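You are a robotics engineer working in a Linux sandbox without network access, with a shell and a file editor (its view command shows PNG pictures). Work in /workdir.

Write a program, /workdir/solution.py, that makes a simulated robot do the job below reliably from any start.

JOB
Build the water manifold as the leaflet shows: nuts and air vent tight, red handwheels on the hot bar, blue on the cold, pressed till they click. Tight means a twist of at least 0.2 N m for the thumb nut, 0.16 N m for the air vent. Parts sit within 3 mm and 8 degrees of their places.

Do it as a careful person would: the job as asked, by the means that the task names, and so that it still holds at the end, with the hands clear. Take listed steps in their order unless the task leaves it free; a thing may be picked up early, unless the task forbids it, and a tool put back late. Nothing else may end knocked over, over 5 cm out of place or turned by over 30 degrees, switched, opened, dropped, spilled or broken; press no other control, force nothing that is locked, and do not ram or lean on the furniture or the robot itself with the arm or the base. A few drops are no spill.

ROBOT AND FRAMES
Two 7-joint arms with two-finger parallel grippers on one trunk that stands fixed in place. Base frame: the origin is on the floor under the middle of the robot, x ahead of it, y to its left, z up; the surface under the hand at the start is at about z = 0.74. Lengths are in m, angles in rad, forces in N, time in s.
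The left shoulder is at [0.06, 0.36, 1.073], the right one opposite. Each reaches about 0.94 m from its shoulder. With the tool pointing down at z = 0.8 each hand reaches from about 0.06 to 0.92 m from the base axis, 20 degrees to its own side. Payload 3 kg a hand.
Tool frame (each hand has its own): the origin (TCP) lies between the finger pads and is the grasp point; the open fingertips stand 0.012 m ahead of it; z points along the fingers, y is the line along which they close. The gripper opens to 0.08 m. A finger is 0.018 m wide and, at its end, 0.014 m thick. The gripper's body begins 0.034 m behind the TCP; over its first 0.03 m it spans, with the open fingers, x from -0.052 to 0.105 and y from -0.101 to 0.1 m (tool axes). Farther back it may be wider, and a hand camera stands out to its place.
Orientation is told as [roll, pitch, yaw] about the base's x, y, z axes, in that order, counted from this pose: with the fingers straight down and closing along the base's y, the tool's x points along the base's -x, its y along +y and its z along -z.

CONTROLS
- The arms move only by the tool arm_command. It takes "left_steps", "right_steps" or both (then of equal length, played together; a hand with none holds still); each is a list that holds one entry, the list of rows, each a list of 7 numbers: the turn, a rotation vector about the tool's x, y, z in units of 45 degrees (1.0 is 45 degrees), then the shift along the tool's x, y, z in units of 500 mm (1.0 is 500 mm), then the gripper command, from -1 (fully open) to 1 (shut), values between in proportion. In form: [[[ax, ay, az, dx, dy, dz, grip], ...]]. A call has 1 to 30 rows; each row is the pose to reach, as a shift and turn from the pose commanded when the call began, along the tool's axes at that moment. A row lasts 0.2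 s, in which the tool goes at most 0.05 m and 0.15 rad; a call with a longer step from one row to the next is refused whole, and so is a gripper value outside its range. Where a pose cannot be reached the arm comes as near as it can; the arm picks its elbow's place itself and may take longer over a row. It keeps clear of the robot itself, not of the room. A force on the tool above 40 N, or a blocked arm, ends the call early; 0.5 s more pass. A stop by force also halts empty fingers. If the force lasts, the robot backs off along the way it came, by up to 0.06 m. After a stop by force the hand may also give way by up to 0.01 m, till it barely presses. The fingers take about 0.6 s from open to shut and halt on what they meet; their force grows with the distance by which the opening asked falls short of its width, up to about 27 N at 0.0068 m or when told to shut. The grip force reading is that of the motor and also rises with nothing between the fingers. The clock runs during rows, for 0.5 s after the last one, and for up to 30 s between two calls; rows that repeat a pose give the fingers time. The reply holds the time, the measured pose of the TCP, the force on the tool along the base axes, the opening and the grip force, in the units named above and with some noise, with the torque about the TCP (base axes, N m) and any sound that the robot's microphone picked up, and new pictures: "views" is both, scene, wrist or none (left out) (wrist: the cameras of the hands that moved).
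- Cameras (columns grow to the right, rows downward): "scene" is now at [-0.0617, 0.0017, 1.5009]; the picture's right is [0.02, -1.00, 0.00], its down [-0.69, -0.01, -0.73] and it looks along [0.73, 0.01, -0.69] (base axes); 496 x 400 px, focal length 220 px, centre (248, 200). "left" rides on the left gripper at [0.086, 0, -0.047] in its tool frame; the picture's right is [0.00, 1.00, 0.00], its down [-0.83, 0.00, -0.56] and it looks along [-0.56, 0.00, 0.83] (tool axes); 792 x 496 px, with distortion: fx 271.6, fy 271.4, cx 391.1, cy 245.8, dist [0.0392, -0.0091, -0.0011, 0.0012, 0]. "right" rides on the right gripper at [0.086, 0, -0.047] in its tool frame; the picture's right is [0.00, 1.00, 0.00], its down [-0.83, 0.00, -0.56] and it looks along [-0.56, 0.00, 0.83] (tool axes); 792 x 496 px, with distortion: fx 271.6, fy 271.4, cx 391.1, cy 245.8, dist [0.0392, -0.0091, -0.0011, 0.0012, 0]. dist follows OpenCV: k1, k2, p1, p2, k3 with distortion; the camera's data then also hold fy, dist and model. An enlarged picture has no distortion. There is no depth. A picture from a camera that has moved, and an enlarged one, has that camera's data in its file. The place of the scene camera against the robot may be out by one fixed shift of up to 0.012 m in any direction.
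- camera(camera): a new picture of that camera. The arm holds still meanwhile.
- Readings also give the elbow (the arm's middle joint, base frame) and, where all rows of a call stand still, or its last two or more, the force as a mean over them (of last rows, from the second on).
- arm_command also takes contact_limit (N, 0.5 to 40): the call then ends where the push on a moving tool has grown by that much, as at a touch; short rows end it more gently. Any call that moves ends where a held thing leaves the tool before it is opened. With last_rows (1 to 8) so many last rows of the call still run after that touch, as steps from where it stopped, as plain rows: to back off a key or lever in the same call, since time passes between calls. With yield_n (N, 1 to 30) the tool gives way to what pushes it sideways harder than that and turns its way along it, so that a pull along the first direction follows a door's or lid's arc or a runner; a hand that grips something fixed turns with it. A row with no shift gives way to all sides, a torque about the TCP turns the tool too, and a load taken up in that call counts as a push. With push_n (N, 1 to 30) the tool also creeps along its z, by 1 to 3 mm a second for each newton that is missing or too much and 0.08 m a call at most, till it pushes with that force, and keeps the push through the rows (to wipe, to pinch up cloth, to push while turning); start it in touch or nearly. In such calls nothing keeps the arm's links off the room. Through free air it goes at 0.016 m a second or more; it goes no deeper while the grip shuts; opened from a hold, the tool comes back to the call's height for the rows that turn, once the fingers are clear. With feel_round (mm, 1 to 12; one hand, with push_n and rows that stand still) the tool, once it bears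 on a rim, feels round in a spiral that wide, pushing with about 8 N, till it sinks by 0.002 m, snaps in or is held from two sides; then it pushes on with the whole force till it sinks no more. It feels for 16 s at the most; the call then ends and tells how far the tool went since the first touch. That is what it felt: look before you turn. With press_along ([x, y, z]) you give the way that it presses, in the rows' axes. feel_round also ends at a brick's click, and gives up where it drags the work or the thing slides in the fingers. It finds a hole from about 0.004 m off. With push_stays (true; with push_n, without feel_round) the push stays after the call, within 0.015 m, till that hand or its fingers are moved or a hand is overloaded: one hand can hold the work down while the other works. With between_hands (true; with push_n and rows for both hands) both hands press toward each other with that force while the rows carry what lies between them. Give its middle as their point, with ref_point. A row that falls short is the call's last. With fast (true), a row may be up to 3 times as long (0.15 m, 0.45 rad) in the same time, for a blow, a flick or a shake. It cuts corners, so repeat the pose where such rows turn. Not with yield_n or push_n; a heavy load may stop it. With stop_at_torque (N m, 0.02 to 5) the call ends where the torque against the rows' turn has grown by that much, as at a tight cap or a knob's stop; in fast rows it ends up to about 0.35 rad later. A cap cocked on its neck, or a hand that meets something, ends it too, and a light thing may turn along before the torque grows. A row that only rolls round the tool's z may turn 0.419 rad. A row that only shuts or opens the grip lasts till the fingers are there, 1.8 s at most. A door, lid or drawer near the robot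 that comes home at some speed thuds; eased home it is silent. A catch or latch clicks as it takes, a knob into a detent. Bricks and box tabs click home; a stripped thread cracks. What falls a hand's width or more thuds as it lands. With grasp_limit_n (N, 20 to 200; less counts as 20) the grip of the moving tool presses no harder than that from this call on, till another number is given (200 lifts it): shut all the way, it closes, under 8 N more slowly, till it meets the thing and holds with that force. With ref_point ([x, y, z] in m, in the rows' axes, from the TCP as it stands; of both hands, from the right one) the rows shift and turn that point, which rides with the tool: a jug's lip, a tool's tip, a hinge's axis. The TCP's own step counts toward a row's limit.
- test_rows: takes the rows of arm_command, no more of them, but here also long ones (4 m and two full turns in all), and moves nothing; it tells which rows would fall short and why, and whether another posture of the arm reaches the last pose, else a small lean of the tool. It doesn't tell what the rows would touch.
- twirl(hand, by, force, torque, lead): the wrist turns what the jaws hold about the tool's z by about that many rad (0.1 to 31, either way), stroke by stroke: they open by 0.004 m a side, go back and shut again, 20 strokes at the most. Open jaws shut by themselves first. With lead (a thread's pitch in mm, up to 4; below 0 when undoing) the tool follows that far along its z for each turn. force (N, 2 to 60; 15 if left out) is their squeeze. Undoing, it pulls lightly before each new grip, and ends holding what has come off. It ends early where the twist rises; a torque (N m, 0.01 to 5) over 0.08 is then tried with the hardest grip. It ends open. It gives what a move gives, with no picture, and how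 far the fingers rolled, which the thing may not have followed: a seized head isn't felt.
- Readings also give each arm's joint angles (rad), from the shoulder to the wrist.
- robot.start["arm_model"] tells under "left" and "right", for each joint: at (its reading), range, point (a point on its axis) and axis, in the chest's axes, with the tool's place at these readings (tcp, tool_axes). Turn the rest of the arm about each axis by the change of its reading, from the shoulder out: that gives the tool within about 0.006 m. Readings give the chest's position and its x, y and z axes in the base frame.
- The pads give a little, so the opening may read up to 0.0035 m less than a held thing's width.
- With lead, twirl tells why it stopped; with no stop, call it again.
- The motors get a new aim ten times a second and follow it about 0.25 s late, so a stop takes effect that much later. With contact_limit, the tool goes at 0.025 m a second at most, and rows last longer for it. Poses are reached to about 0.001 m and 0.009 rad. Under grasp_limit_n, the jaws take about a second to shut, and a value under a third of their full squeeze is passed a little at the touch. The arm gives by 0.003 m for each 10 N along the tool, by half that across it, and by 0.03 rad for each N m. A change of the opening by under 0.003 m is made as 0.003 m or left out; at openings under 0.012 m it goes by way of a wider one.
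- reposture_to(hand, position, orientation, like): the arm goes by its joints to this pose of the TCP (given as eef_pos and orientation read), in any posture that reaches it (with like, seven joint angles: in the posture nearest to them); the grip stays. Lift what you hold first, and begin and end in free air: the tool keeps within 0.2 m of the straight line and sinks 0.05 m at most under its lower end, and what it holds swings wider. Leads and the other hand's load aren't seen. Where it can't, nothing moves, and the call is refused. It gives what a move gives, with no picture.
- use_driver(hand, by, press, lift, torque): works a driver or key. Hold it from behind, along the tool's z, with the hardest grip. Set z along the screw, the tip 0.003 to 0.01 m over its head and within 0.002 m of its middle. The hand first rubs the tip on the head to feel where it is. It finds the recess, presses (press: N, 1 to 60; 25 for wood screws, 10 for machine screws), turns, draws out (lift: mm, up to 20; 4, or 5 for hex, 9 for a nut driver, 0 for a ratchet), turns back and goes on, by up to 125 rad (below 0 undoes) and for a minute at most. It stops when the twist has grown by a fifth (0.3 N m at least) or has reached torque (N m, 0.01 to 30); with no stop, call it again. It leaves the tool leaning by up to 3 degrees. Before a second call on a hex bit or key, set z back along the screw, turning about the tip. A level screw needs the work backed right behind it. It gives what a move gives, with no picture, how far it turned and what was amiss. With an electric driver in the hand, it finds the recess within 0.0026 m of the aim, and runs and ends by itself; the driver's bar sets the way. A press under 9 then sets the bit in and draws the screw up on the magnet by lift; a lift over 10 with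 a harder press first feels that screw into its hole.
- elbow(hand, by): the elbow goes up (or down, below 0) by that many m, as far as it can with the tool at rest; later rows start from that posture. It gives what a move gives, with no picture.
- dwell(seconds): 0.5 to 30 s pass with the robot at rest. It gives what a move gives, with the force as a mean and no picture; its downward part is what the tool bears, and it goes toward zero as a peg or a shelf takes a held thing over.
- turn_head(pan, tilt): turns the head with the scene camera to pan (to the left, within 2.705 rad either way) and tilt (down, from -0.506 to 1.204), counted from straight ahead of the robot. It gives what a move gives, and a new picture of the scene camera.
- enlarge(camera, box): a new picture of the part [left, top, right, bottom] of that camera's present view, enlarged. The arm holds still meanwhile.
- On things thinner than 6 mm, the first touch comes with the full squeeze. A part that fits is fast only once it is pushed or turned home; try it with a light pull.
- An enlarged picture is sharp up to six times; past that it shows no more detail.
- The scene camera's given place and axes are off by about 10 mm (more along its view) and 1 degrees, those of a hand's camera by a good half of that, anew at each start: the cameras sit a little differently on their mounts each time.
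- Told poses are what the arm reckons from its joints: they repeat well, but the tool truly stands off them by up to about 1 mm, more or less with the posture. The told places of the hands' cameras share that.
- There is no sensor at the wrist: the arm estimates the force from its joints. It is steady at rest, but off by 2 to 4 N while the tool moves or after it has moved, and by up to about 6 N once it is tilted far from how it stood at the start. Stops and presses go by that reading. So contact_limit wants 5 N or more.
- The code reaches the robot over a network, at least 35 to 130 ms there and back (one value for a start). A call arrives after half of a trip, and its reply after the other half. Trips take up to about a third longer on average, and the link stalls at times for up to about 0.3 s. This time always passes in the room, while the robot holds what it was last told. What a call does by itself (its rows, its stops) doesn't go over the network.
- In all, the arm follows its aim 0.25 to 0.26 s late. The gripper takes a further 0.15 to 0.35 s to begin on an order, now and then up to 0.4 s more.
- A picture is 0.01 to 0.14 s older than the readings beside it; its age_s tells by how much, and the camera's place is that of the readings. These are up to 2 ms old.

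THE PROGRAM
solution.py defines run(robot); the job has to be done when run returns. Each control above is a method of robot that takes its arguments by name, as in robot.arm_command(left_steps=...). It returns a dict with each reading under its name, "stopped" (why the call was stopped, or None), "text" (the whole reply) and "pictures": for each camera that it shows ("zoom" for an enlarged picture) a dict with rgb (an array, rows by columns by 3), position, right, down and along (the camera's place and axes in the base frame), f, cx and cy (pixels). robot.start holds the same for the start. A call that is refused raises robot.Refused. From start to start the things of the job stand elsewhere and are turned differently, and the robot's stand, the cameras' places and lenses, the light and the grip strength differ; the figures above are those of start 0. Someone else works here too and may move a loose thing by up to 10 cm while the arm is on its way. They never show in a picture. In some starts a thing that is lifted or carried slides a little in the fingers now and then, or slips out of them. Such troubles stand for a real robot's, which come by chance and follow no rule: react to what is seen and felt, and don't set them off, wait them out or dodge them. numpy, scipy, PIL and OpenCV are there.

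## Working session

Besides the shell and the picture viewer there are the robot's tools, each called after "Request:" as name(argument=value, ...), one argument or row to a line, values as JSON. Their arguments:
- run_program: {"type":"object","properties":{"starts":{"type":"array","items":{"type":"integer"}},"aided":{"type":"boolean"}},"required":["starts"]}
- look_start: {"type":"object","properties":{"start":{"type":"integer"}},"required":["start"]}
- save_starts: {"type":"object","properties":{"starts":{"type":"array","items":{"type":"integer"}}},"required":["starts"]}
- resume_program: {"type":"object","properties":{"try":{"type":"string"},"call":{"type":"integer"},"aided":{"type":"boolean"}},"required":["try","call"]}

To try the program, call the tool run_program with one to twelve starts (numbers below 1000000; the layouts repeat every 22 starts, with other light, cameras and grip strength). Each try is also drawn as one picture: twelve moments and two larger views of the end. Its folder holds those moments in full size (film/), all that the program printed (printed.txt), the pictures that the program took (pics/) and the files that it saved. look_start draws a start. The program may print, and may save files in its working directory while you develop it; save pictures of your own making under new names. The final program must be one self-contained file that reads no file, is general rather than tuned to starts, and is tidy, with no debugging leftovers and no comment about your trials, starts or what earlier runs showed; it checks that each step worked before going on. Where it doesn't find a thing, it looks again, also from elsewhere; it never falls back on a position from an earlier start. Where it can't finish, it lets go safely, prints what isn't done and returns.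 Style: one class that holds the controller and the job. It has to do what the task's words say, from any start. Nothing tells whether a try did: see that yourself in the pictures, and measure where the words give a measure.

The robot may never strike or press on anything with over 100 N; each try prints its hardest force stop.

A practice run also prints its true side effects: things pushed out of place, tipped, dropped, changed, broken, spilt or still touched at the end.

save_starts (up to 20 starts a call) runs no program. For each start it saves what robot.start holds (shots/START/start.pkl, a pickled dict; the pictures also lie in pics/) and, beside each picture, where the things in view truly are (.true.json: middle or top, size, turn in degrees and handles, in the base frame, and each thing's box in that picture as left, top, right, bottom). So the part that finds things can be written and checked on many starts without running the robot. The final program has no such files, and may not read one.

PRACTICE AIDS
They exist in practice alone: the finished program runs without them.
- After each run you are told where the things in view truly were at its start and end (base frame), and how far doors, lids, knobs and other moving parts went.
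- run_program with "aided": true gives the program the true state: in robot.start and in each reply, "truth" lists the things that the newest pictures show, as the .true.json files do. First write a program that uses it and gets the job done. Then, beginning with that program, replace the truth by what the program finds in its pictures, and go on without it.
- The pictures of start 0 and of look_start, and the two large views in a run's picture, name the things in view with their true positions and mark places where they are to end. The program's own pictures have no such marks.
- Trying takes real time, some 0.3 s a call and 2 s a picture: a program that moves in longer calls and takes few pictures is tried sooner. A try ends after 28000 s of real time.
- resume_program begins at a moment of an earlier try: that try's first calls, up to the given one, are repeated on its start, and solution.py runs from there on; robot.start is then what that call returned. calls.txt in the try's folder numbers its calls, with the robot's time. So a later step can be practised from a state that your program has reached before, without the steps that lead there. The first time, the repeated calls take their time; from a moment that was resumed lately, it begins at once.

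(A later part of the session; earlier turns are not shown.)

```bash
cd /workdir; wc -l src/*.py; ls runs | tail -20; cat src/m2.py
```

```text
  101 src/arm.py
  346 src/core.py
   78 src/debug.py
  283 src/find.py
  196 src/m1.py
  103 src/m2.py
  124 src/m3.py
  214 src/m4.py
  207 src/plan.py
 1652 total
025_start101
025_start102
025_start103
025_start104
025_start105
025_start106
025_start107
025_start108
025_start109
025_start110
025_start111
026_start12
026_start13
026_start16
026_start17
026_start19
026_start2
026_start7
026_start9
027_start2

    def close_up(self, hand, kind, pose, margin, facing, tilt, slant):
        """A near view of a thing, from slant off the vertical toward facing."""
        top = np.r_[middle_of(kind, pose)[:2], carry(pose, SHAPES[kind].corners)[:, 2].max()]
        spot = viewpoint(top, max(0.15, 0.7 * extent(kind)), facing, tilt, slant)
        self.take_turn(hand)
        self.opening[hand] = FULL_OPENING
        self.travel(hand, within_reach(hand, at_height(spot, max(spot[2, 3], TRAVEL))))
        return self.look(hand, surroundings(kind, pose, margin))

    def inspect(self, hand, kind, pose, tool):
        """Measures where a thing is, with the hand turned as in the given tool pose."""
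        lean, facing = attitude(hand, tool)
        tilt = lean @ turn(facing * Z) @ -Y
        view = self.close_up(hand, kind, pose, 6 * MM, facing, tilt, 0.05 if kind in ROUND else 0.45)
        return self.confirm(view, kind, pose)

    @staticmethod
    def confirm(view, kind, pose, blockers=()):
        seen, support = settle(view, kind, pose, blockers=blockers)
        if support < 0.45 or wrong_way_up(view, kind, seen) or not has_paint(view, kind, seen):
            raise RuntimeError(f"the {kind} is not where it was")
        return at_height(seen, pose[2, 3])

    def assembly(self):
        return [thing("board", self.board), *(thing(job.kind, self.board @ job.seat) for job in self.done)]

    def find_board(self):
        for x, y in ((0.72, self.board[1, 3]), (0.68, -0.03), (0.68, 0.15)):
            view = self.overview(x, y)
            trials = [settle(view, "board", pose, blockers=screens(thing(job.kind, pose @ job.seat) for job in self.done))
                      for pose in [self.board, *candidates(view, "board", [])]]
            pose, support = ranked(trials)[0]
            if support > 0.5:
                self.board = at_height(pose, TABLE)
                return
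        raise RuntimeError("the mounting board is not to be seen")

    def survey(self, view):
        """Finds anew the things that stand on the table."""
        fallen = [each for each in self.loose if each.fallen]
        known = self.assembly() + fallen
        wanted = {kind: count - sum(each.kind == kind for each in known) for kind, count in STOCK.items()}
        self.loose = fallen + spot_things(view, wanted, known, [each for each in self.loose if not each.fallen])

    def missing(self, kind):
        return sum(each.kind == kind for each in self.assembly() + self.loose) < STOCK[kind]

    def failed_grips(self, pose):
        return [miss.grip for miss in self.misses if gap(miss.part.pose, pose) < 0.01]

    def hunt(self, view, job):
        """Looks for a part that has got away, in whatever way it has come to rest."""
        kind, known, trials = job.kind, self.assembly() + self.loose, []
        seat = raised(self.board @ job.seat, ENTRY[kind][1] * MM / 2)
        for guesses in strays(view, kind, known, seat)[:3]:
            place = middle_of(kind, guesses[0])
            hand = "left" if place[1] > self.board[1, 3] else "right"
            views = [self.close_up(hand, kind, guesses[0], 0.035, bearing(hand, place) + SIDE[hand] * facing, tilt, slant)
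                     for facing, tilt, slant in ((0, 0.3, 0.0), (2.8, 0.0, 0.5))]
            pose, support = recognise(views, kind, guesses[:10], screens(known))
            trials.append((pose, support - 0.06 * len(self.failed_grips(pose))))
            if trials[-1][1] > 0.65:
                break
        pose, support = max(trials, key=lambda trial: trial[1], default=(None, 0))
        if support > 0.52:
            slots = [slot for slot in empty_slots(known) if gap(slot, pose) < 0.008 and kind == "insert"]
            self.loose.append(thing(kind, at_height(pose, slots[0][2, 3]) if slots else pose, fallen=True))

    def locate(self, job):
        """Looks over the table till all parts of a task's kind are accounted for."""
        places = [each.pose[:3, 3] for each in self.loose if each.kind == job.kind]
        lost = self.missing(job.kind) and self.last_place is not None
        y = self.last_place[1] if lost else np.mean(places, axis=0)[1] if places else 0
        for index, lookout in enumerate(sorted(LOOKOUTS, key=lambda lookout: abs(lookout[1] - y))):
            view = self.overview(*lookout)
            if self.missing(job.kind) and (lost or index > 1):
                self.hunt(view, job)
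            self.survey(view)
            if not self.missing(job.kind):
                return

    # ------------------------------------------------------------ planning

    def heights(self, without=None, coming=()):
        return relief([each for each in (*self.assembly(), *self.loose, *coming) if each is not without])

    def plan(self, job, coming=()):
        """The next leg of a part's way to this task's seat, given the things that will be there by then."""
        parts = [each for each in self.loose if each.kind == job.kind]
        if not parts:
            raise RuntimeError(f"no {job.kind} is to be seen")
        parts.sort(key=lambda part: stretch(part.pose))
        for part in parts:
            part.failed_grips = self.failed_grips(part.pose)
        for group in ([part for part in parts if part.fallen], [part for part in parts if not part.fallen]):
            for stops, part in itertools.product(range(4 if job.kind in ROUND else 2), group):
                now, later = self.heights(part), self.heights(part, coming)
                leg = first_leg(part, self.board @ job.seat, now, later, stops) if stops < 3 else scoop(part, now)
                if leg:
                    leg.last = not stops
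                    return leg
        return None
```

```bash
cd /workdir; cat src/core.py src/arm.py
```

```text
import functools
import itertools
from types import SimpleNamespace

import cv2
import numpy as np
from scipy.optimize import least_squares
from scipy.spatial import ConvexHull
from scipy.spatial.transform import Rotation

MM = 0.001
X, Y, Z = np.eye(3)


# ---------------------------------------------------------------- frames

def turn(vector):
    return Rotation.from_rotvec(vector).as_matrix()


def frame(position=(0, 0, 0), axes=np.eye(3)):
    result = np.eye(4)
    result[:3, :3], result[:3, 3] = axes, position
    return result


def carry(pose, points):
    """Points of a frame, told in the frame in which its pose is given."""
    return np.asarray(points, float) @ pose[:3, :3].T + pose[:3, 3]


def inverse(pose):
    return frame(-pose[:3, :3].T @ pose[:3, 3], pose[:3, :3].T)


def spun(pose, vector):
    """A pose turned about its own axes."""
    return pose @ frame(axes=turn(vector))


def gap(pose, other):
    """How far apart two poses are, seen from above."""
    return np.linalg.norm((pose - other)[:2, 3])


def unit(vector):
    return vector / (np.linalg.norm(vector, axis=-1, keepdims=True) + 1e-12)


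# ---------------------------------------------------------------- shapes

def ring(radius, z, x=0.0, y=0.0):
    angles = np.linspace(0, 2 * np.pi, 40, endpoint=False)
    return np.c_[x + radius * np.cos(angles), y + radius * np.sin(angles), np.full(40, z)]


def lathe(profile, x=0.0, y=0.0):
    return np.vstack([ring(radius, z, x, y) for radius, z in profile])


def block(xs, ys, zs, bevel=0.0):
    corners = np.array(list(itertools.product(xs, ys, zs)), float)
    if not bevel:
        return corners
    inward = np.sign(corners.mean(0) - corners) * bevel
    return np.vstack([corners + inward * (1 - axis) for axis in np.eye(3)])


def oblong(xs, ys, z):
    return np.array([[xs[i], ys[j], z] for i, j in ((0, 0), (1, 0), (1, 1), (0, 1))], float)


def shape(solids, marks=()):
    """Convex solids and closed lines on them (holes, labels), all given in mm."""
    solids = [solid * MM for solid in solids]
    faces = [np.unique(ConvexHull(solid).equations.round(7), axis=0) for solid in solids]
    return SimpleNamespace(solids=solids, faces=faces, marks=[mark * MM for mark in marks],
                           corners=np.vstack(solids))


def board_shape():
    solids = [block((-153.5, 186.5), (-92, 92), (3, 12), 1)]
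    for y in (-50, 50):
        for x in (-105, 105):
            xs = (x - 10.9, x + 10.9)
            solids.append(block(xs, (y - 22.4, y + 22.4), (12, 22)))
            solids += [np.vstack([block(xs, (y + way * 16.4, y + way * 22.4), (22, 37)),
                                  oblong(xs, (y + way * 19.4, y + way * 22.4), 41.8)]) for way in (-1, 1)]
        for x, way in ((-136.1, -1), (169.1, 1)):
            ys = (y - 11.8, y + 11.8)
            solids.append(np.vstack([block((x, x + way * 6.1), ys, (12, 34)),
                                     oblong((x + way * 3, x + way * 6.1), ys, 37.8)]))
    solids += [lathe([(3.9, 12), (3.9, 83), (3, 84)], x) for x in (-105, 105)]
    return shape(solids, [oblong((-80, 80), (38 * way, 62 * way), 12.05) for way in (1, -1)])


def bar_shape(nipple):
    solids = [block((-134.9, 167.9), (-15.9, 15.9), (0, 31.8), 1.2)]
    marks = [oblong((x - 2.7, x + 2.7), (-15, 15), 31.9) for x in (-86, 86)]
    for x in (-60, 0, 60):
        solids.append(lathe([(13.3, 31.8), (13.3, 45.4), (12.8, 45.9)], x))
        solids.append(lathe([(7, -34.9), (7, -15.9)], x, 16)[:, [0, 2, 1]])
        marks.append(ring(9.6, 45.9, x))
    if nipple:
        solids.append(lathe([(5.8, 31.8), (5.8, 43), (4.8, 44)], 150))
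    return shape(solids, marks)


def fingers_shape(opening):
    solids = []
    for way in (-1, 1):
        pad, shank, root = (way * (opening / MM / 2 + np.array(span)) for span in ((0, 14), (6, 14), (10, 34)))
        solids.append(np.vstack([block((-9, 9), pad, (-6, 9)), oblong((-6.5, 6.5), pad, 11.5)]))
        solids.append(np.vstack([oblong((-9, 9), shank, -6), oblong((-11, 11), root, -34)]))
    return shape(solids)


# The gripper's body, cable box and camera, in the tool frame.
PALM = shape([np.vstack([oblong((-22, 22), (-101, 101), -34), block((-32, 32), (-101, 101), (-100, -64))]),
              block((-52, -30), (-22, 22), (-78, -34)), block((66, 105), (-22, 22), (-72, -34))])
WHEEL = shape([lathe([(16, 0), (16.45, 0.5), (16.45, 14.8), (14, 17)])], [ring(4.4, 0)])
SHAPES = {
    "board": board_shape(),
    "hot bar": bar_shape(True),
    "cold bar": bar_shape(False),
    "clamp": shape([block((-72.4, 72.4), (-12, 12), (8, 18))]
                   + [block((66.6 * way, 73.1 * way), (-12, 12), (0, 8)) for way in (-1, 1)], [ring(4.7, 18)]),
    "nut": shape([lathe([(12.9, 3.6), (13.5, 4.2), (13.5, 13.3), (12.9, 13.9)]), lathe([(8.5, 0), (8.5, 3.6)])],
                 [ring(4.4, 13.9), ring(4.4, 0)]),
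    "vent": shape([lathe([(13.45, 0), (13.95, 0.5), (13.95, 36.9), (10.9, 40)]),
                   lathe([(4.9, 40), (4.9, 47), (3.9, 48)])]),
    "insert": shape([lathe([(10.8, 13), (11.3, 13.5), (11.3, 25.3), (10.6, 26)]),
                     lathe([(4, 26), (4, 40.8), (3, 41.8)]), lathe([(6.8, 0), (7.8, 1), (7.8, 13)])]),
    "holder": shape([block((-75, 75), (-50, 50), (0, 15))]),
    "stud": shape([lathe([(3.9, 66), (3.9, 83), (3, 84)])]),
    "port": shape([lathe([(13.3, 56), (13.3, 69.5), (12.8, 70)])], [ring(9.6, 70)]),
    "nipple": shape([lathe([(5.8, 56), (5.8, 67), (4.8, 68)])]),
    "red wheel": WHEEL,
    "blue wheel": WHEEL,
}
ROUND = ("nut", "vent", "insert", "red wheel", "blue wheel", "stud", "port", "nipple")
UPRIGHT, LYING = np.eye(3), turn(np.pi / 2 * Y)


def thing(kind, pose, fallen=False):
    return SimpleNamespace(kind=kind, pose=pose, fallen=fallen, failed_grips=[])


def screens(things):
    """These things, as what may hide another from a camera."""
    return [(SHAPES[each.kind], each.pose, 0.0) for each in things]


def extent(kind):
    return np.ptp(SHAPES[kind].corners, axis=0).max()


def middle_of(kind, pose):
    corners = carry(pose, SHAPES[kind].corners)
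    return (corners.min(0) + corners.max(0)) / 2


def footing(kind, pose):
    """The point under the middle of a thing, level with its lowest part."""
    return np.r_[middle_of(kind, pose)[:2], carry(pose, SHAPES[kind].corners)[:, 2].min()]


def surroundings(kind, pose, margin):
    corners = carry(pose, SHAPES[kind].corners)
    return np.vstack([corners + margin * way for way in (X, -X, Y, -Y)])


def resting(kind, axes, place):
    """The pose of a thing that rests on this place, turned as given."""
    return frame(place - footing(kind, frame(axes=axes)), axes)


def skin(solids, spacing):
    """Points all over the surfaces of these solids."""
    points = []
    for solid in solids:
        for corners in solid[ConvexHull(solid).simplices]:
            count = int(np.ptp(corners, axis=0).max() / spacing) + 1
            shares = [(i, j, count - i - j) for i in range(count + 1) for j in range(count + 1 - i)]
            points.append(np.array(shares) @ corners / count)
    grain = spacing / 6
    return np.unique((np.vstack(points) / grain).round(), axis=0) * grain


# ---------------------------------------------------------------- pictures

def make_view(picture, camera):
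    """A picture without distortion, with the pose of its camera."""
    rgb = picture["rgb"]
    lens = np.array([[picture["f"], 0, picture["cx"] - 0.5],
                     [0, picture.get("fy", picture["f"]), picture["cy"] - 0.5], [0, 0, 1]])
    if picture.get("dist") is not None:
        rgb = cv2.undistort(rgb, lens, np.asarray(picture["dist"], float))
    red, green, blue = np.log(rgb.astype(np.float32) + 14).transpose(2, 0, 1)
    tint = np.dstack([(red + green + blue) / 3, red - green, green - blue])
    return SimpleNamespace(rgb=rgb, tint=tint, lens=lens, camera=camera, eye=camera[:3, 3],
                           blockers=[])


def project(view, points):
    seen = carry(inverse(view.camera), points) @ view.lens.T
    return seen[..., :2] / np.maximum(seen[..., 2:], 0.005)


def sight(view, pixels, height):
    """Where the rays through these pixels pass the given height."""
    pixels = np.asarray(pixels, float)
    rays = np.concatenate([pixels, np.ones_like(pixels[..., :1])], -1)
    rays = rays @ np.linalg.inv(view.lens).T @ view.camera[:3, :3].T
    return view.eye + rays * (height - view.eye[2]) / rays[..., 2:]


def in_picture(view, pixels, margin=2):
    rows, columns = view.rgb.shape[:2]
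    return np.all((pixels > margin) & (pixels < [columns - margin, rows - margin]), axis=-1)


def sample(image, pixels):
    return cv2.remap(image, pixels.astype(np.float32), None, cv2.INTER_LINEAR,
                     borderMode=cv2.BORDER_REPLICATE)


def hidden(eye, points, body, pose, slack):
    """Which points the body, shrunk by slack, hides from the eye."""
    eye, points = carry(inverse(pose), eye), carry(inverse(pose), points)
    result = np.zeros(len(points), bool)
    for faces in body.faces:
        start = faces[:, :3] @ eye + faces[:, 3] + slack
        change = (points - eye) @ faces[:, :3].T
        cross = -start / np.where(np.abs(change) < 1e-12, 1e-12, change)
        enter = np.where(change < 0, cross, 0).max(1)
        leave = np.where(change >= 0, cross, 1).min(1)
        result |= np.maximum(enter, 0) < np.minimum(leave, 1)
    return result


def outline(view, body, pose, blockers=()):
    """Points on those edges of a body that the view shows, and the edges' directions."""
    loops = [carry(pose, mark) for mark in body.marks]
    for solid in body.solids:
        corners = carry(pose, solid)
        rim = cv2.convexHull(project(view, corners).astype(np.float32), returnPoints=False)
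        loops.append(corners[rim[:, 0]])
    starts = np.vstack(loops)
    sides = np.vstack([np.roll(loop, -1, 0) - loop for loop in loops])
    lengths = np.linalg.norm(sides, axis=1) + 1e-12
    ends = np.cumsum(lengths)
    count = int(np.clip(ends[-1] / (0.7 * MM), 200, 3000))
    along = (np.arange(count) + 0.5) * ends[-1] / count
    which = np.searchsorted(ends, along)
    points = starts[which] + sides[which] * (1 - (ends[which] - along) / lengths[which])[:, None]
    shown = np.flatnonzero(in_picture(view, project(view, points), 4))
    shown = shown[::len(shown) // 1200 + 1]
    for other, place, margin in [(body, pose, -0.12 * MM), *view.blockers, *blockers]:
        shown = shown[~hidden(view.eye, points[shown], other, place, -margin)]
    return points[shown], unit(sides[which[shown]])


def edge_profiles(view, points, directions, span):
    """Edge strength across each model edge, out to span (m) on either side."""
    pixels = project(view, points)
    along = unit(project(view, points + 0.1 * MM * directions) - pixels)
    across = along[:, ::-1] * [1, -1]
    scale = view.lens[0, 0] / np.median(carry(inverse(view.camera), points)[:, 2])
    step = max(0.6, span * scale / 16)
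    reach = max(8, int(np.ceil(span * scale / step))) + 2
    smooth = cv2.GaussianBlur(view.tint, (0, 0), max(0.9, 0.8 * step))
    line = pixels[:, None] + np.arange(-reach, reach + 1)[:, None] * step * across[:, None]
    stride = max(1.2, 0.25 * MM * scale)
    profile = np.mean([sample(smooth, line + k * stride * along[:, None]) for k in range(-2, 3)], 0)
    strength = np.linalg.norm(profile[:, 2:] - profile[:, :-2], axis=2) / min(step, 1.2)
    return SimpleNamespace(pixels=pixels, across=across, strength=strength, step=step,
                           middle=reach - 1, scale=scale)


def edge_offsets(edges, span):
    """Offset (px) and weight of the clearest edge near each model point."""
    strength, rows = edges.strength, np.arange(len(edges.strength))
    offsets = (np.arange(strength.shape[1]) - edges.middle) * edges.step
    width = 0.6 * max(span * edges.scale, 2.5)
    crest = (strength[:, 1:-1] >= strength[:, :-2]) & (strength[:, 1:-1] > strength[:, 2:])
    merit = crest * strength[:, 1:-1] * np.exp(-0.5 * (offsets[1:-1] / width) ** 2)
    best = merit.argmax(1) + 1
    before, peak, after = (strength[rows, best + k] for k in (-1, 0, 1))
    between = np.clip(0.5 * (after - before) / np.maximum(2 * peak - before - after, 1e-6), -1, 1)
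    contrast = (peak - np.quantile(strength, 0.25, axis=1)) * (merit.max(1) > 0)
    return offsets[best] + between * edges.step, np.clip((contrast - 0.012) / 0.04, 0, 1)


def fit(views, body, pose, slack, blockers=(), pivot=None):
    """Lays a body's edges onto the pictures' edges.

    slack tells how far the pose may be off, as shifts along and turns about the pivot's axes.
    Gives the pose and the least share of its edges that a picture bears out."""
    pivot = frame(pose[:3, 3]) if pivot is None else pivot
    slack, held = np.array(slack, float), inverse(pivot) @ pose

    def posed(amounts):
        return pivot @ frame(amounts[:3] * slack[:3], turn(amounts[3:] * slack[3:])) @ held

    def measure(amounts, span=None):
        found, place = [], posed(amounts)
        nudged = [posed(amounts + 0.01 * way) @ inverse(place) for way in np.eye(6)]
        for view in views:
            points, directions = outline(view, body, place, blockers)
            if len(points) < 25:
                continue
            edges = edge_profiles(view, points, directions, span or MM)
            moved = np.array([project(view, carry(nudge, points)) for nudge in nudged]) - edges.pixels
            edges.slopes = 100 * (moved * edges.across).sum(2).T
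            found.append(edges)
        return found

    amounts = np.zeros(6)
    first = measure(amounts)
    if not first:
        return pose, 0.0
    doubt = max(np.sqrt((edges.slopes ** 2).sum(1).mean()) / edges.scale for edges in first)
    trials = np.random.default_rng(0).uniform(-2, 2, (2500, 6))
    spread = 1.0
    while doubt * spread > 0.5 * MM:
        merit = -0.004 * ((amounts + spread * trials) ** 2).sum(1)
        for edges in measure(amounts, 2.5 * doubt * spread):
            few = np.arange(0, len(edges.pixels), len(edges.pixels) // 250 + 1)
            places = np.rint(spread * trials @ edges.slopes[few].T / edges.step).astype(int) + edges.middle
            clear = np.pad(edges.strength[few], ((0, 0), (1, 1)))
            clear = clear / (clear + 0.1)
            merit += clear[np.arange(len(few)), np.clip(places + 1, 0, clear.shape[1] - 1)].mean(1)
        amounts = amounts + spread * trials[merit.argmax()]
        spread /= 3
    for span in (1.0 * MM, 0.7 * MM, 0.5 * MM, 0.4 * MM):
        matrix, vector, shares = np.eye(6), -amounts, []
        for edges in measure(amounts, span):
            offsets, weights = edge_offsets(edges, span)
            near = max(0.3 * MM * edges.scale, 1.2)
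            shares.append(np.mean(weights * (np.abs(offsets) < near)))
            weights = weights / (1 + (offsets / near) ** 2) ** 2 * 40 / len(offsets) / (0.4 * near) ** 2
            matrix = matrix + edges.slopes.T * weights @ edges.slopes
            vector = vector + edges.slopes.T @ (weights * offsets)
        amounts = amounts + np.linalg.solve(matrix, vector)
    return posed(amounts), min(shares, default=0.0)


# ---------------------------------------------------------------- hands

SIDE = {"left": 1, "right": -1}
MOUNT = frame((0.086, 0, -0.047), turn(-0.5973 * Y) @ turn(np.pi / 2 * Z))
DOWNWARD = np.diag([1.0, -1.0, -1.0])
FULL_OPENING = 0.08


def wrap(angle):
    return (angle + np.pi) % (2 * np.pi) - np.pi


def heading(vector):
    return np.arctan2(vector[1], vector[0])


def shoulder(hand):
    return np.array([0.06, 0.36 * SIDE[hand], 1.073])


def stretch(pose):
    """How far a pose lies from the nearer shoulder, seen from above."""
    return min(gap(pose, frame(shoulder(hand))) for hand in SIDE)


def bearing(hand, point):
    return heading(point - shoulder(hand))


def tool_axes(facing, tilt=0.0):
    """Fingers down with the camera toward facing; a tilt swings the fingertips that way too."""
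    return turn(facing * Z) @ turn(-tilt * Y) @ DOWNWARD


def raised(pose, height):
    return frame(pose[:3, 3] + height * Z, pose[:3, :3])


def at_height(pose, height):
    return raised(pose, height - pose[2, 3])


def attitude(hand, pose):
    """A tool's lean (a level rotation vector) and its facing, unwrapped within the wrist's range."""
    axis = np.cross(-Z, pose[:3, 2])
    lean = unit(axis) * np.arctan2(np.linalg.norm(axis), -pose[2, 2])
    middle = bearing(hand, pose[:3, 3]) + 2.35 * SIDE[hand]
    return lean, middle + wrap(heading(turn(-lean) @ pose[:3, 0]) - middle)


def roll(hand, pose):
    """How far the tool's facing is turned from straight out toward the hand's own side."""
    return SIDE[hand] * (attitude(hand, pose)[1] - bearing(hand, pose[:3, 3]))


def spare_reach(hand, pose):
    """How much farther the wrist could go; below zero where the pose is out of reach or beyond the wrist's range."""
    offset = pose[:3, 3] - 0.207 * pose[:3, 2] - shoulder(hand)
    along = offset @ pose[:3, 2]
    across = np.linalg.norm(offset - along * pose[:3, 2]) - 0.088
    span = np.hypot(along, across)
    bend = np.arctan2(across, along) - np.arccos(min((span ** 2 + 0.0476) / (0.7856 * span), 1)) - 0.212
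    return 0.712 - span if span > 0.712 or bend > -0.54 and -0.4 < roll(hand, pose) < 5.1 else -1.0


def path(hand, start, end, count):
    """Poses from start to end that roll the wrist the way round that it can go."""
    (lean, facing), (end_lean, end_facing) = attitude(hand, start), attitude(hand, end)
    return [frame(start[:3, 3] + share * (end[:3, 3] - start[:3, 3]),
                  turn(lean + share * (end_lean - lean)) @ tool_axes(facing + share * (end_facing - facing)))
            for share in np.arange(1, count + 1) / count]


def row_count(hand, start, end, step):
    (lean, facing), (end_lean, end_facing) = attitude(hand, start), attitude(hand, end)
    swing = np.hypot(np.linalg.norm(end_lean - lean), end_facing - facing)
    return int(np.ceil(max(np.linalg.norm(end[:3, 3] - start[:3, 3]) / step, swing / 0.12, 1)))


def row(start, pose, opening):
    step = inverse(start) @ pose
    spin = Rotation.from_matrix(step[:3, :3]).as_rotvec()
    return [float(value) for value in (*spin / (np.pi / 4), *step[:3, 3] / 0.5, 1 - 2 * opening / FULL_OPENING)]


def viewpoint(point, distance, facing, tilt, slant=0.0):
    """The tool's pose from which its camera sees the point, slant off the vertical toward facing."""
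    axes = tool_axes(facing, tilt)
    return frame(point + distance * turn(facing * Z) @ turn(slant * Y) @ Z - axes @ MOUNT[:3, 3], axes)


def within_reach(hand, pose):
    """The pose, drawn toward the shoulder if it lies too far out."""
    inward = unit((shoulder(hand) - pose[:3, 3]) * [1, 1, 0])
    for _ in range(40):
        if not -1 < spare_reach(hand, pose) < 0:
            break
        pose = frame(0.005 * inward) @ pose
    return pose
```

```bash
cd /workdir; cat src/find.py
```

```text
# ---------------------------------------------------------------- finding things

TABLE = 0.74
CELL = 2 * MM
FLOOR_PLAN = np.stack(np.meshgrid(np.arange(0.5, 1.0, CELL), np.arange(-0.7, 0.76, CELL), [0.0],
                                  indexing="ij"), -1)[:, :, 0]
LABELS = {"red": oblong((-80, 80), (38, 62), 12) * MM, "blue": oblong((-80, 80), (-62, -38), 12) * MM}
BAR_TOP = [oblong((-89, 89), (-15.5, 15.5), 31.8)]
BANDS = np.array([(x, y, 31.9) for x in (-86, 86) for y in (-12, -6, 0, 6, 12)])

# What a thing shows from above: its edges, its colour and spots that have it, the turns to try.
TOPS = {
    "board": ([oblong((-153, 186), (-91.5, 91.5), 12)], None, None, np.arange(-2.3, -0.8, 0.02)),
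    "hot bar": (BAR_TOP, "reddish", BANDS, np.arange(0, 3.14, 0.025)),
    "cold bar": (BAR_TOP, "bluish", BANDS, np.arange(0, 3.14, 0.025)),
    "clamp": ([oblong((-72.4, 72.4), (-12, 12), 18), ring(4.7, 18)[::3]], "steel",
              np.outer([-60, -40, -20, 20, 40, 60], X), np.arange(0, 3.14, 0.04)),
    "holder": ([oblong((-75, 75), (-50, 50), 15)], "brass", ring(35, 0)[::4], np.arange(0, 3.14, 0.04)),
    "nut": ([ring(13.3, 13.6), ring(4.4, 13.6)], "brass", ring(9, 0)[::4], [0]),
    "vent": ([ring(13.5, 40), ring(5.5, 40)[::2]], "dark", ring(1.5, 0)[::10], [0]),
    "insert": ([ring(11.2, 27.5)], "brass", ring(8.5, 0)[::4], [0]),
    "red wheel": ([ring(16, 15.5)], "red", ring(11, 0)[::4], [0]),
    "blue wheel": ([ring(16, 15.5)], "blue", ring(11, 0)[::4], [0]),
}
PAINT = {"hot bar": ("reddish", BANDS), "cold bar": ("bluish", BANDS),
         "red wheel": ("red", ring(8, 11)), "blue wheel": ("blue", ring(8, 11))}
SLOTS = np.array([(x, y, 2.3) for x in (-50, 0, 50) for y in (-25, 25)]) * MM
STOCK = {"hot bar": 1, "cold bar": 1, "holder": 1, "clamp": 2, "red wheel": 3, "blue wheel": 3,
         "vent": 1, "nut": 2, "insert": 6}
LEVELS = np.array([0, 13, 35, 58]) * MM


def table_tint(view):
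    pixels = project(view, FLOOR_PLAN[40:230:5, 100:650:5] + TABLE * Z)
    return np.median(sample(view.tint, pixels)[in_picture(view, pixels)], axis=0)


def has_colour(tint, colour):
    """Where a tint, counted from that of the table, is of this colour."""
    light, redder, yellower = np.moveaxis(tint, -1, 0)
    return {"red": (redder > 0.6) & (yellower < 0.3), "blue": redder + yellower < -0.6,
            "reddish": redder - yellower > 0.25, "bluish": redder + yellower < -0.25,
            "brass": (redder + yellower > 0.42) & (yellower > 0.18) | (light > 0.15) & (yellower > 0.04),
            "steel": (np.abs(redder + yellower) < 0.2) & (light > -0.7), "dark": light < -0.7}[colour]


def has_paint(view, kind, pose):
    """Whether a thing shows the colour that tells it from its like, on one half at least."""
    if kind not in PAINT:
        return True
    colour, spots = PAINT[kind]
    tint = sample(view.tint, project(view, carry(pose, spots * MM)).reshape(2, -1, 2)) - view.white
    return has_colour(tint, colour).mean(1).max() > 0.7


def wrong_way_up(view, kind, pose):
    """Whether a wheel shows its dark bore where this pose has its cap, or the other way round."""
    facing = unit(view.eye - pose[:3, 3]) @ pose[:3, 2]
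    if not kind.endswith("wheel") or abs(facing) < 0.55:
        return False
    rings = [project(view, carry(pose, ring(radius, 17 * (facing > 0)) * MM)) for radius in (2, 9)]
    middle, rim = np.median(sample(view.tint, np.array(rings))[..., 0], axis=1)
    return (middle < rim - 0.4) == (facing > 0)


def covered(view, things, level):
    """The pixels that these things take up, as far as they stand out over a level."""
    mask = np.zeros(view.rgb.shape[:2], np.uint8)
    for solid in (carry(each.pose, solid) for each in things for solid in SHAPES[each.kind].solids):
        if solid[:, 2].max() > TABLE + level + 3 * MM:
            pixels = project(view, solid).clip(-9000, 9000)
            cv2.fillConvexPoly(mask, cv2.convexHull(np.rint(pixels).astype(np.int32)), 1)
    return mask


def side_of(kind, pose):
    """What a round part that lies in this pose shows from above, told as in TOPS."""
    solids = [carry(pose, solid) / MM for solid in SHAPES[kind].solids]
    loops = [oblong(*np.c_[solid.min(0), solid.max(0)][:2], pose[2, 3] / MM) for solid in solids]
    spots = (loops[0] + loops[0].mean(0)) / 2
    return loops, "brass" if kind == "vent" else TOPS[kind][1], spots, np.arange(0, 6.28, 0.15)


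def candidates(view, kind, known, level=0.0, lying=False):
    """Rough poses on a level over the table, away from known things, that look most like such a thing."""
    stance = resting(kind, LYING, 0 * Z) if lying else frame()
    loops, colour, spots, turns = side_of(kind, stance) if lying else TOPS[kind]
    pixels = project(view, FLOOR_PLAN + (TABLE + level + loops[0][0, 2] * MM) * Z)
    blur = 0.3 * np.linalg.norm(pixels[120, 350] - pixels[120, 351]).clip(2, 8)
    tint = sample(cv2.GaussianBlur(view.tint, (0, 0), blur), pixels) - view.white
    shown = in_picture(view, pixels) & (sample(covered(view, known, level), pixels) == 0)
    shown = cv2.erode(shown.astype(np.uint8), np.ones((3, 3))).astype(np.float32)
    slopes = np.gradient(tint, axis=(0, 1))
    strengths = [np.linalg.norm(np.cos(way) * slopes[1] - np.sin(way) * slopes[0], axis=2)
                 for way in np.arange(8) * np.pi / 8]
    layers = [np.maximum(strengths[k] - strengths[k - 4], 0) for k in range(8)]
    layers = [layer / (layer + 0.04) for layer in layers] + [has_colour(tint, colour or "dark")]
    layers = [np.pad(layer * shown, 110).astype(np.float32) for layer in layers]
    points, ways = [], []
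    for loop in loops:
        for start, end in zip(loop, np.roll(loop, -1, 0)):
            pieces = int(np.linalg.norm(end - start) / (3 if lying else 10)) + 1
            points += [start + (end - start) * (k + 0.5) / pieces for k in range(pieces)]
            ways += [heading(end - start)] * pieces
    rows, columns = shown.shape

    def mean(places, which):
        total = np.zeros(shown.shape, np.float32)
        for (i, j, _), k in zip(np.rint(places * MM / CELL).astype(int) + 110, which):
            total += layers[k][i:i + rows, j:j + columns]
        return total / len(places)

    best, best_turn = np.zeros(shown.shape), np.zeros(shown.shape)
    for angle in turns:
        axes = turn(angle * Z)
        merit = mean(np.array(points) @ axes.T, np.rint((np.array(ways) + angle) * 8 / np.pi).astype(int) % 8)
        if colour:
            merit *= 0.3 + 0.7 * mean(spots @ axes.T, [8] * len(spots))
        best_turn[merit > best] = angle
        best = np.maximum(best, merit)
    found = []
    while len(found) < 3 and best.max() > 0.2:
        i, j = np.unravel_index(best.argmax(), best.shape)
        found.append(frame(FLOOR_PLAN[i, j] + (TABLE + level) * Z, turn(best_turn[i, j] * Z)) @ stance)
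        best[max(i - 7, 0):i + 8, max(j - 7, 0):j + 8] = 0
    if kind.endswith("bar"):
        found += [spun(pose, np.pi * Z) for pose in found]
    return found


def ranked(trials):
    """Pairs of a pose and its support, the best first."""
    return sorted(trials, key=lambda trial: -trial[1])


def settle(view, kind, pose, doubt=2 * MM, blockers=()):
    """The pose of a thing that rests about here, and how well the view bears it out."""
    swivel = 2 * doubt / extent(kind) * (kind not in ROUND or abs(pose[2, 2]) < 0.9)
    return fit([view], SHAPES[kind], pose, [doubt, doubt, 0.3 * MM, 0, 0, swivel], blockers, frame(middle_of(kind, pose)))


def empty_slots(things):
    """The places for inserts in the holder, as far as none of these things stands in them."""
    slots = [each.pose @ frame(slot) for each in things if each.kind == "holder" for slot in SLOTS]
    return [slot for slot in slots if all(gap(slot, each.pose) > 0.012 for each in things)]


def spot_things(view, wanted, known, earlier):
    """Finds the wanted number of each kind of thing, the large ones first.

    For those that the view doesn't show, the places where they were seen earlier are kept."""
    found = []
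    for kind, count in wanted.items():
        slots = empty_slots(known + found) if kind == "insert" else []
        poses = [pose for pose, support in (settle(view, kind, slot) for slot in slots) if support > 0.6]
        while len(poses) < count:
            trials = [settle(view, kind, pose) for pose in candidates(view, kind, known + found + [thing(kind, pose) for pose in poses])]
            trials = [(pose, support) for pose, support in trials if support > 0.6 and has_paint(view, kind, pose)]
            if not trials:
                break
            poses.append(ranked(trials)[0][0])
        unseen = [each.pose for each in earlier if each.kind == kind and all(gap(each.pose, pose) > 0.02 for pose in poses)]
        poses += sorted(unseen, key=lambda pose: -gap(pose, view.camera))
        found += [thing(kind, pose) for pose in poses[:count]]
    return found


def strays(view, kind, known, seat):
    """Where a part that has got away may have come to rest: groups of rough poses, the likeliest first."""
    poses = [pose for level in LEVELS for lying in {False, kind in ROUND}
             for pose in candidates(view, kind, known, level, lying)]
    trials = [settle(view, kind, pose) for pose in poses] + [settle(view, kind, seat, blockers=screens(known))]
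    groups = []
    for pose, support in ranked(trials):
        if support > 0.3 and has_paint(view, kind, pose) and stretch(pose) < 0.9:
            ray = unit(middle_of(kind, pose) - view.eye)
            group = next((group for group in groups if np.linalg.norm(group.ray - ray) < 0.04), None)
            if group is None:
                groups.append(group := SimpleNamespace(ray=ray, poses=[]))
            group.poses.append(pose)
    return [group.poses for group in groups]


def recognise(views, kind, guesses, blockers):
    """The pose near these rough ones, either way up and perhaps aslant, that close views bear out best."""
    sway = 5 * MM / extent(kind)
    level, aslant = [3 * MM, 3 * MM, 5 * MM, 0, 0, sway], [2 * MM] * 3 + [sway] * 3

    def trial(axes, near, slack):
        middle = middle_of(kind, near)
        pose = frame(middle - middle_of(kind, frame(axes=axes)), axes)
        pose, support = fit(views, SHAPES[kind], pose, slack, blockers, frame(middle))
        support -= 0.2 * sum(wrong_way_up(view, kind, pose) for view in views)
        support -= 0.3 * (footing(kind, pose)[2] < TABLE - 3.5 * MM)
        return pose, support - 0.08 * (slack is aslant and abs(pose[2, 2]) > 0.98)

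    flips = (0, -0.27, np.pi) if kind in ROUND else (0,)
    trials = ranked(trial(guess[:3, :3] @ turn(flip * Y), guess, level) for guess in guesses for flip in flips)
    trials = ranked(trials + [trial(pose[:3, :3], pose, aslant) for pose, _ in trials[:6]])
    for tilts in ((0.4, 0.8), (1.25, 1.57, 2.2)):
        if kind in ROUND and trials[0][1] < 0.6:
            leaning = [turn(step * np.pi / 5 * Z) @ turn(tilt * Y) for tilt in tilts for step in range(10)]
            trials = ranked(trials + [trial(axes, trials[0][0], aslant) for axes in leaning])
            trials = ranked(trials + [trial(pose[:3, :3], pose, aslant) for pose, _ in trials[:2]])
    pose, support = trials[0]
    clearance = footing(kind, pose)[2] - TABLE
    return raised(pose, -clearance * (clearance < 2 * MM)), support


def label_corners(view, colour):
    """Pixels of the corners of the board's label of this colour, or None if it isn't seen whole."""
    mask = has_colour(cv2.GaussianBlur(view.tint, (0, 0), 1) - view.white, colour)
    patches = cv2.findContours(mask.astype(np.uint8), cv2.RETR_EXTERNAL, cv2.CHAIN_APPROX_SIMPLE)[0]
    patches = sorted(patches, key=cv2.contourArea, reverse=True)[:12]
    for halves in itertools.combinations_with_replacement(patches, 2):  # the lettering may cut a label in two
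        hull = cv2.convexHull(np.vstack(halves))
        place = sight(view, hull[:, 0], TABLE + 12 * MM) / MM
        width, length = sorted(cv2.minAreaRect(place[:, :2].astype(np.float32))[1])
        quads = (cv2.approxPolyDP(hull, error, True)[:, 0] for error in np.arange(1, 12, 0.5))
        quad = next((quad for quad in quads if len(quad) == 4), None)
        if (140 < length < 182 and 16 < width < 31 and place[:, 0].max() < 960 and quad is not None
                and in_picture(view, quad, 7).all() and min(map(cv2.contourArea, halves)) > 0.2 * cv2.contourArea(hull)):
            return sharp_corners(view.rgb[..., 0].astype(np.float32) - view.rgb[..., 1 + (colour == "blue")], quad)
    return None


def sharp_corners(image, quad):
    """The corners of a four-sided patch, to a fraction of a pixel."""
    lines, depths = [], np.arange(-6, 6.01, 0.25)
    for start, end in zip(quad, np.roll(quad, -1, 0)):
        across = unit(end - start)[::-1] * [1, -1]
        stations = start + np.linspace(0.12, 0.88, 40)[:, None] * (end - start)
        profiles = sample(image, stations[:, None] + depths[:, None] * across)
        first, last = profiles[:, :6].mean(1), profiles[:, -6:].mean(1)
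        offsets = 0.25 * ((profiles - last[:, None]) / (first - last + 1e-3)[:, None]).sum(1) - 6.125
        edge = stations + offsets.clip(-6, 6)[:, None] * across
        dx, dy, x, y = cv2.fitLine(edge.astype(np.float32), cv2.DIST_WELSCH, 1.0, 0.001, 0.001)[:, 0].astype(float)
        lines.append([-dy, dx, dy * x - dx * y])
    corners = np.cross(np.roll(lines, 1, 0), lines)
    return corners[:, :2] / corners[:, 2:]


def board_from_labels(view):
    corners = [label_corners(view, colour) for colour in LABELS]
    if any(quad is None for quad in corners):
        return None
    red, blue = (sight(view, quad, TABLE + 12 * MM).mean(0) for quad in corners)
    return frame((red + blue) / 2 - 12 * MM * Z, turn((heading(red - blue) - np.pi / 2) * Z))


def solve_mount(views, board):
    """Where a camera sits on its hand, from views of the labels in many attitudes.

    Gives the mount, the board's pose and the misfit in pixels."""
    sightings = []
    for index, view in enumerate(views):
        for colour, model in LABELS.items():
            corners = label_corners(view, colour)
            if corners is not None:
                expected = project(view, carry(board, model))
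                gaps = (expected - expected.mean(0))[:, None] - (corners - corners.mean(0))
                sightings.append((index, model, corners[np.linalg.norm(gaps, axis=2).argmin(1)]))
    if len({index for index, _, _ in sightings}) < len(views) - 2:
        return MOUNT, board, np.inf

    def nudge(amounts):
        return frame(amounts[:3], turn(amounts[3:6]))

    def unpack(values):
        return MOUNT @ nudge(values), board @ frame(values[6:9], turn(values[9] * Z)), values[10:].reshape(-1, 6)

    def misfits(values):
        mount, place, play = unpack(values)
        errors = [project(SimpleNamespace(camera=views[index].hand @ nudge(play[index]) @ mount,
                                          lens=views[index].lens), carry(place, model)) - corners
                  for index, model, corners in sightings]
        return np.r_[np.ravel(errors) / 0.2, np.ravel(play / np.repeat([0.4 * MM, 0.001], 3))]

    best = least_squares(misfits, np.zeros(10 + 6 * len(views)), loss="soft_l1", x_scale=1e-3, max_nfev=40)
    best = least_squares(misfits, best.x, loss="cauchy", x_scale=1e-3, max_nfev=40)
    return *unpack(best.x)[:2], 0.2 * np.median(np.abs(best.fun[:8 * len(sightings)]))
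```

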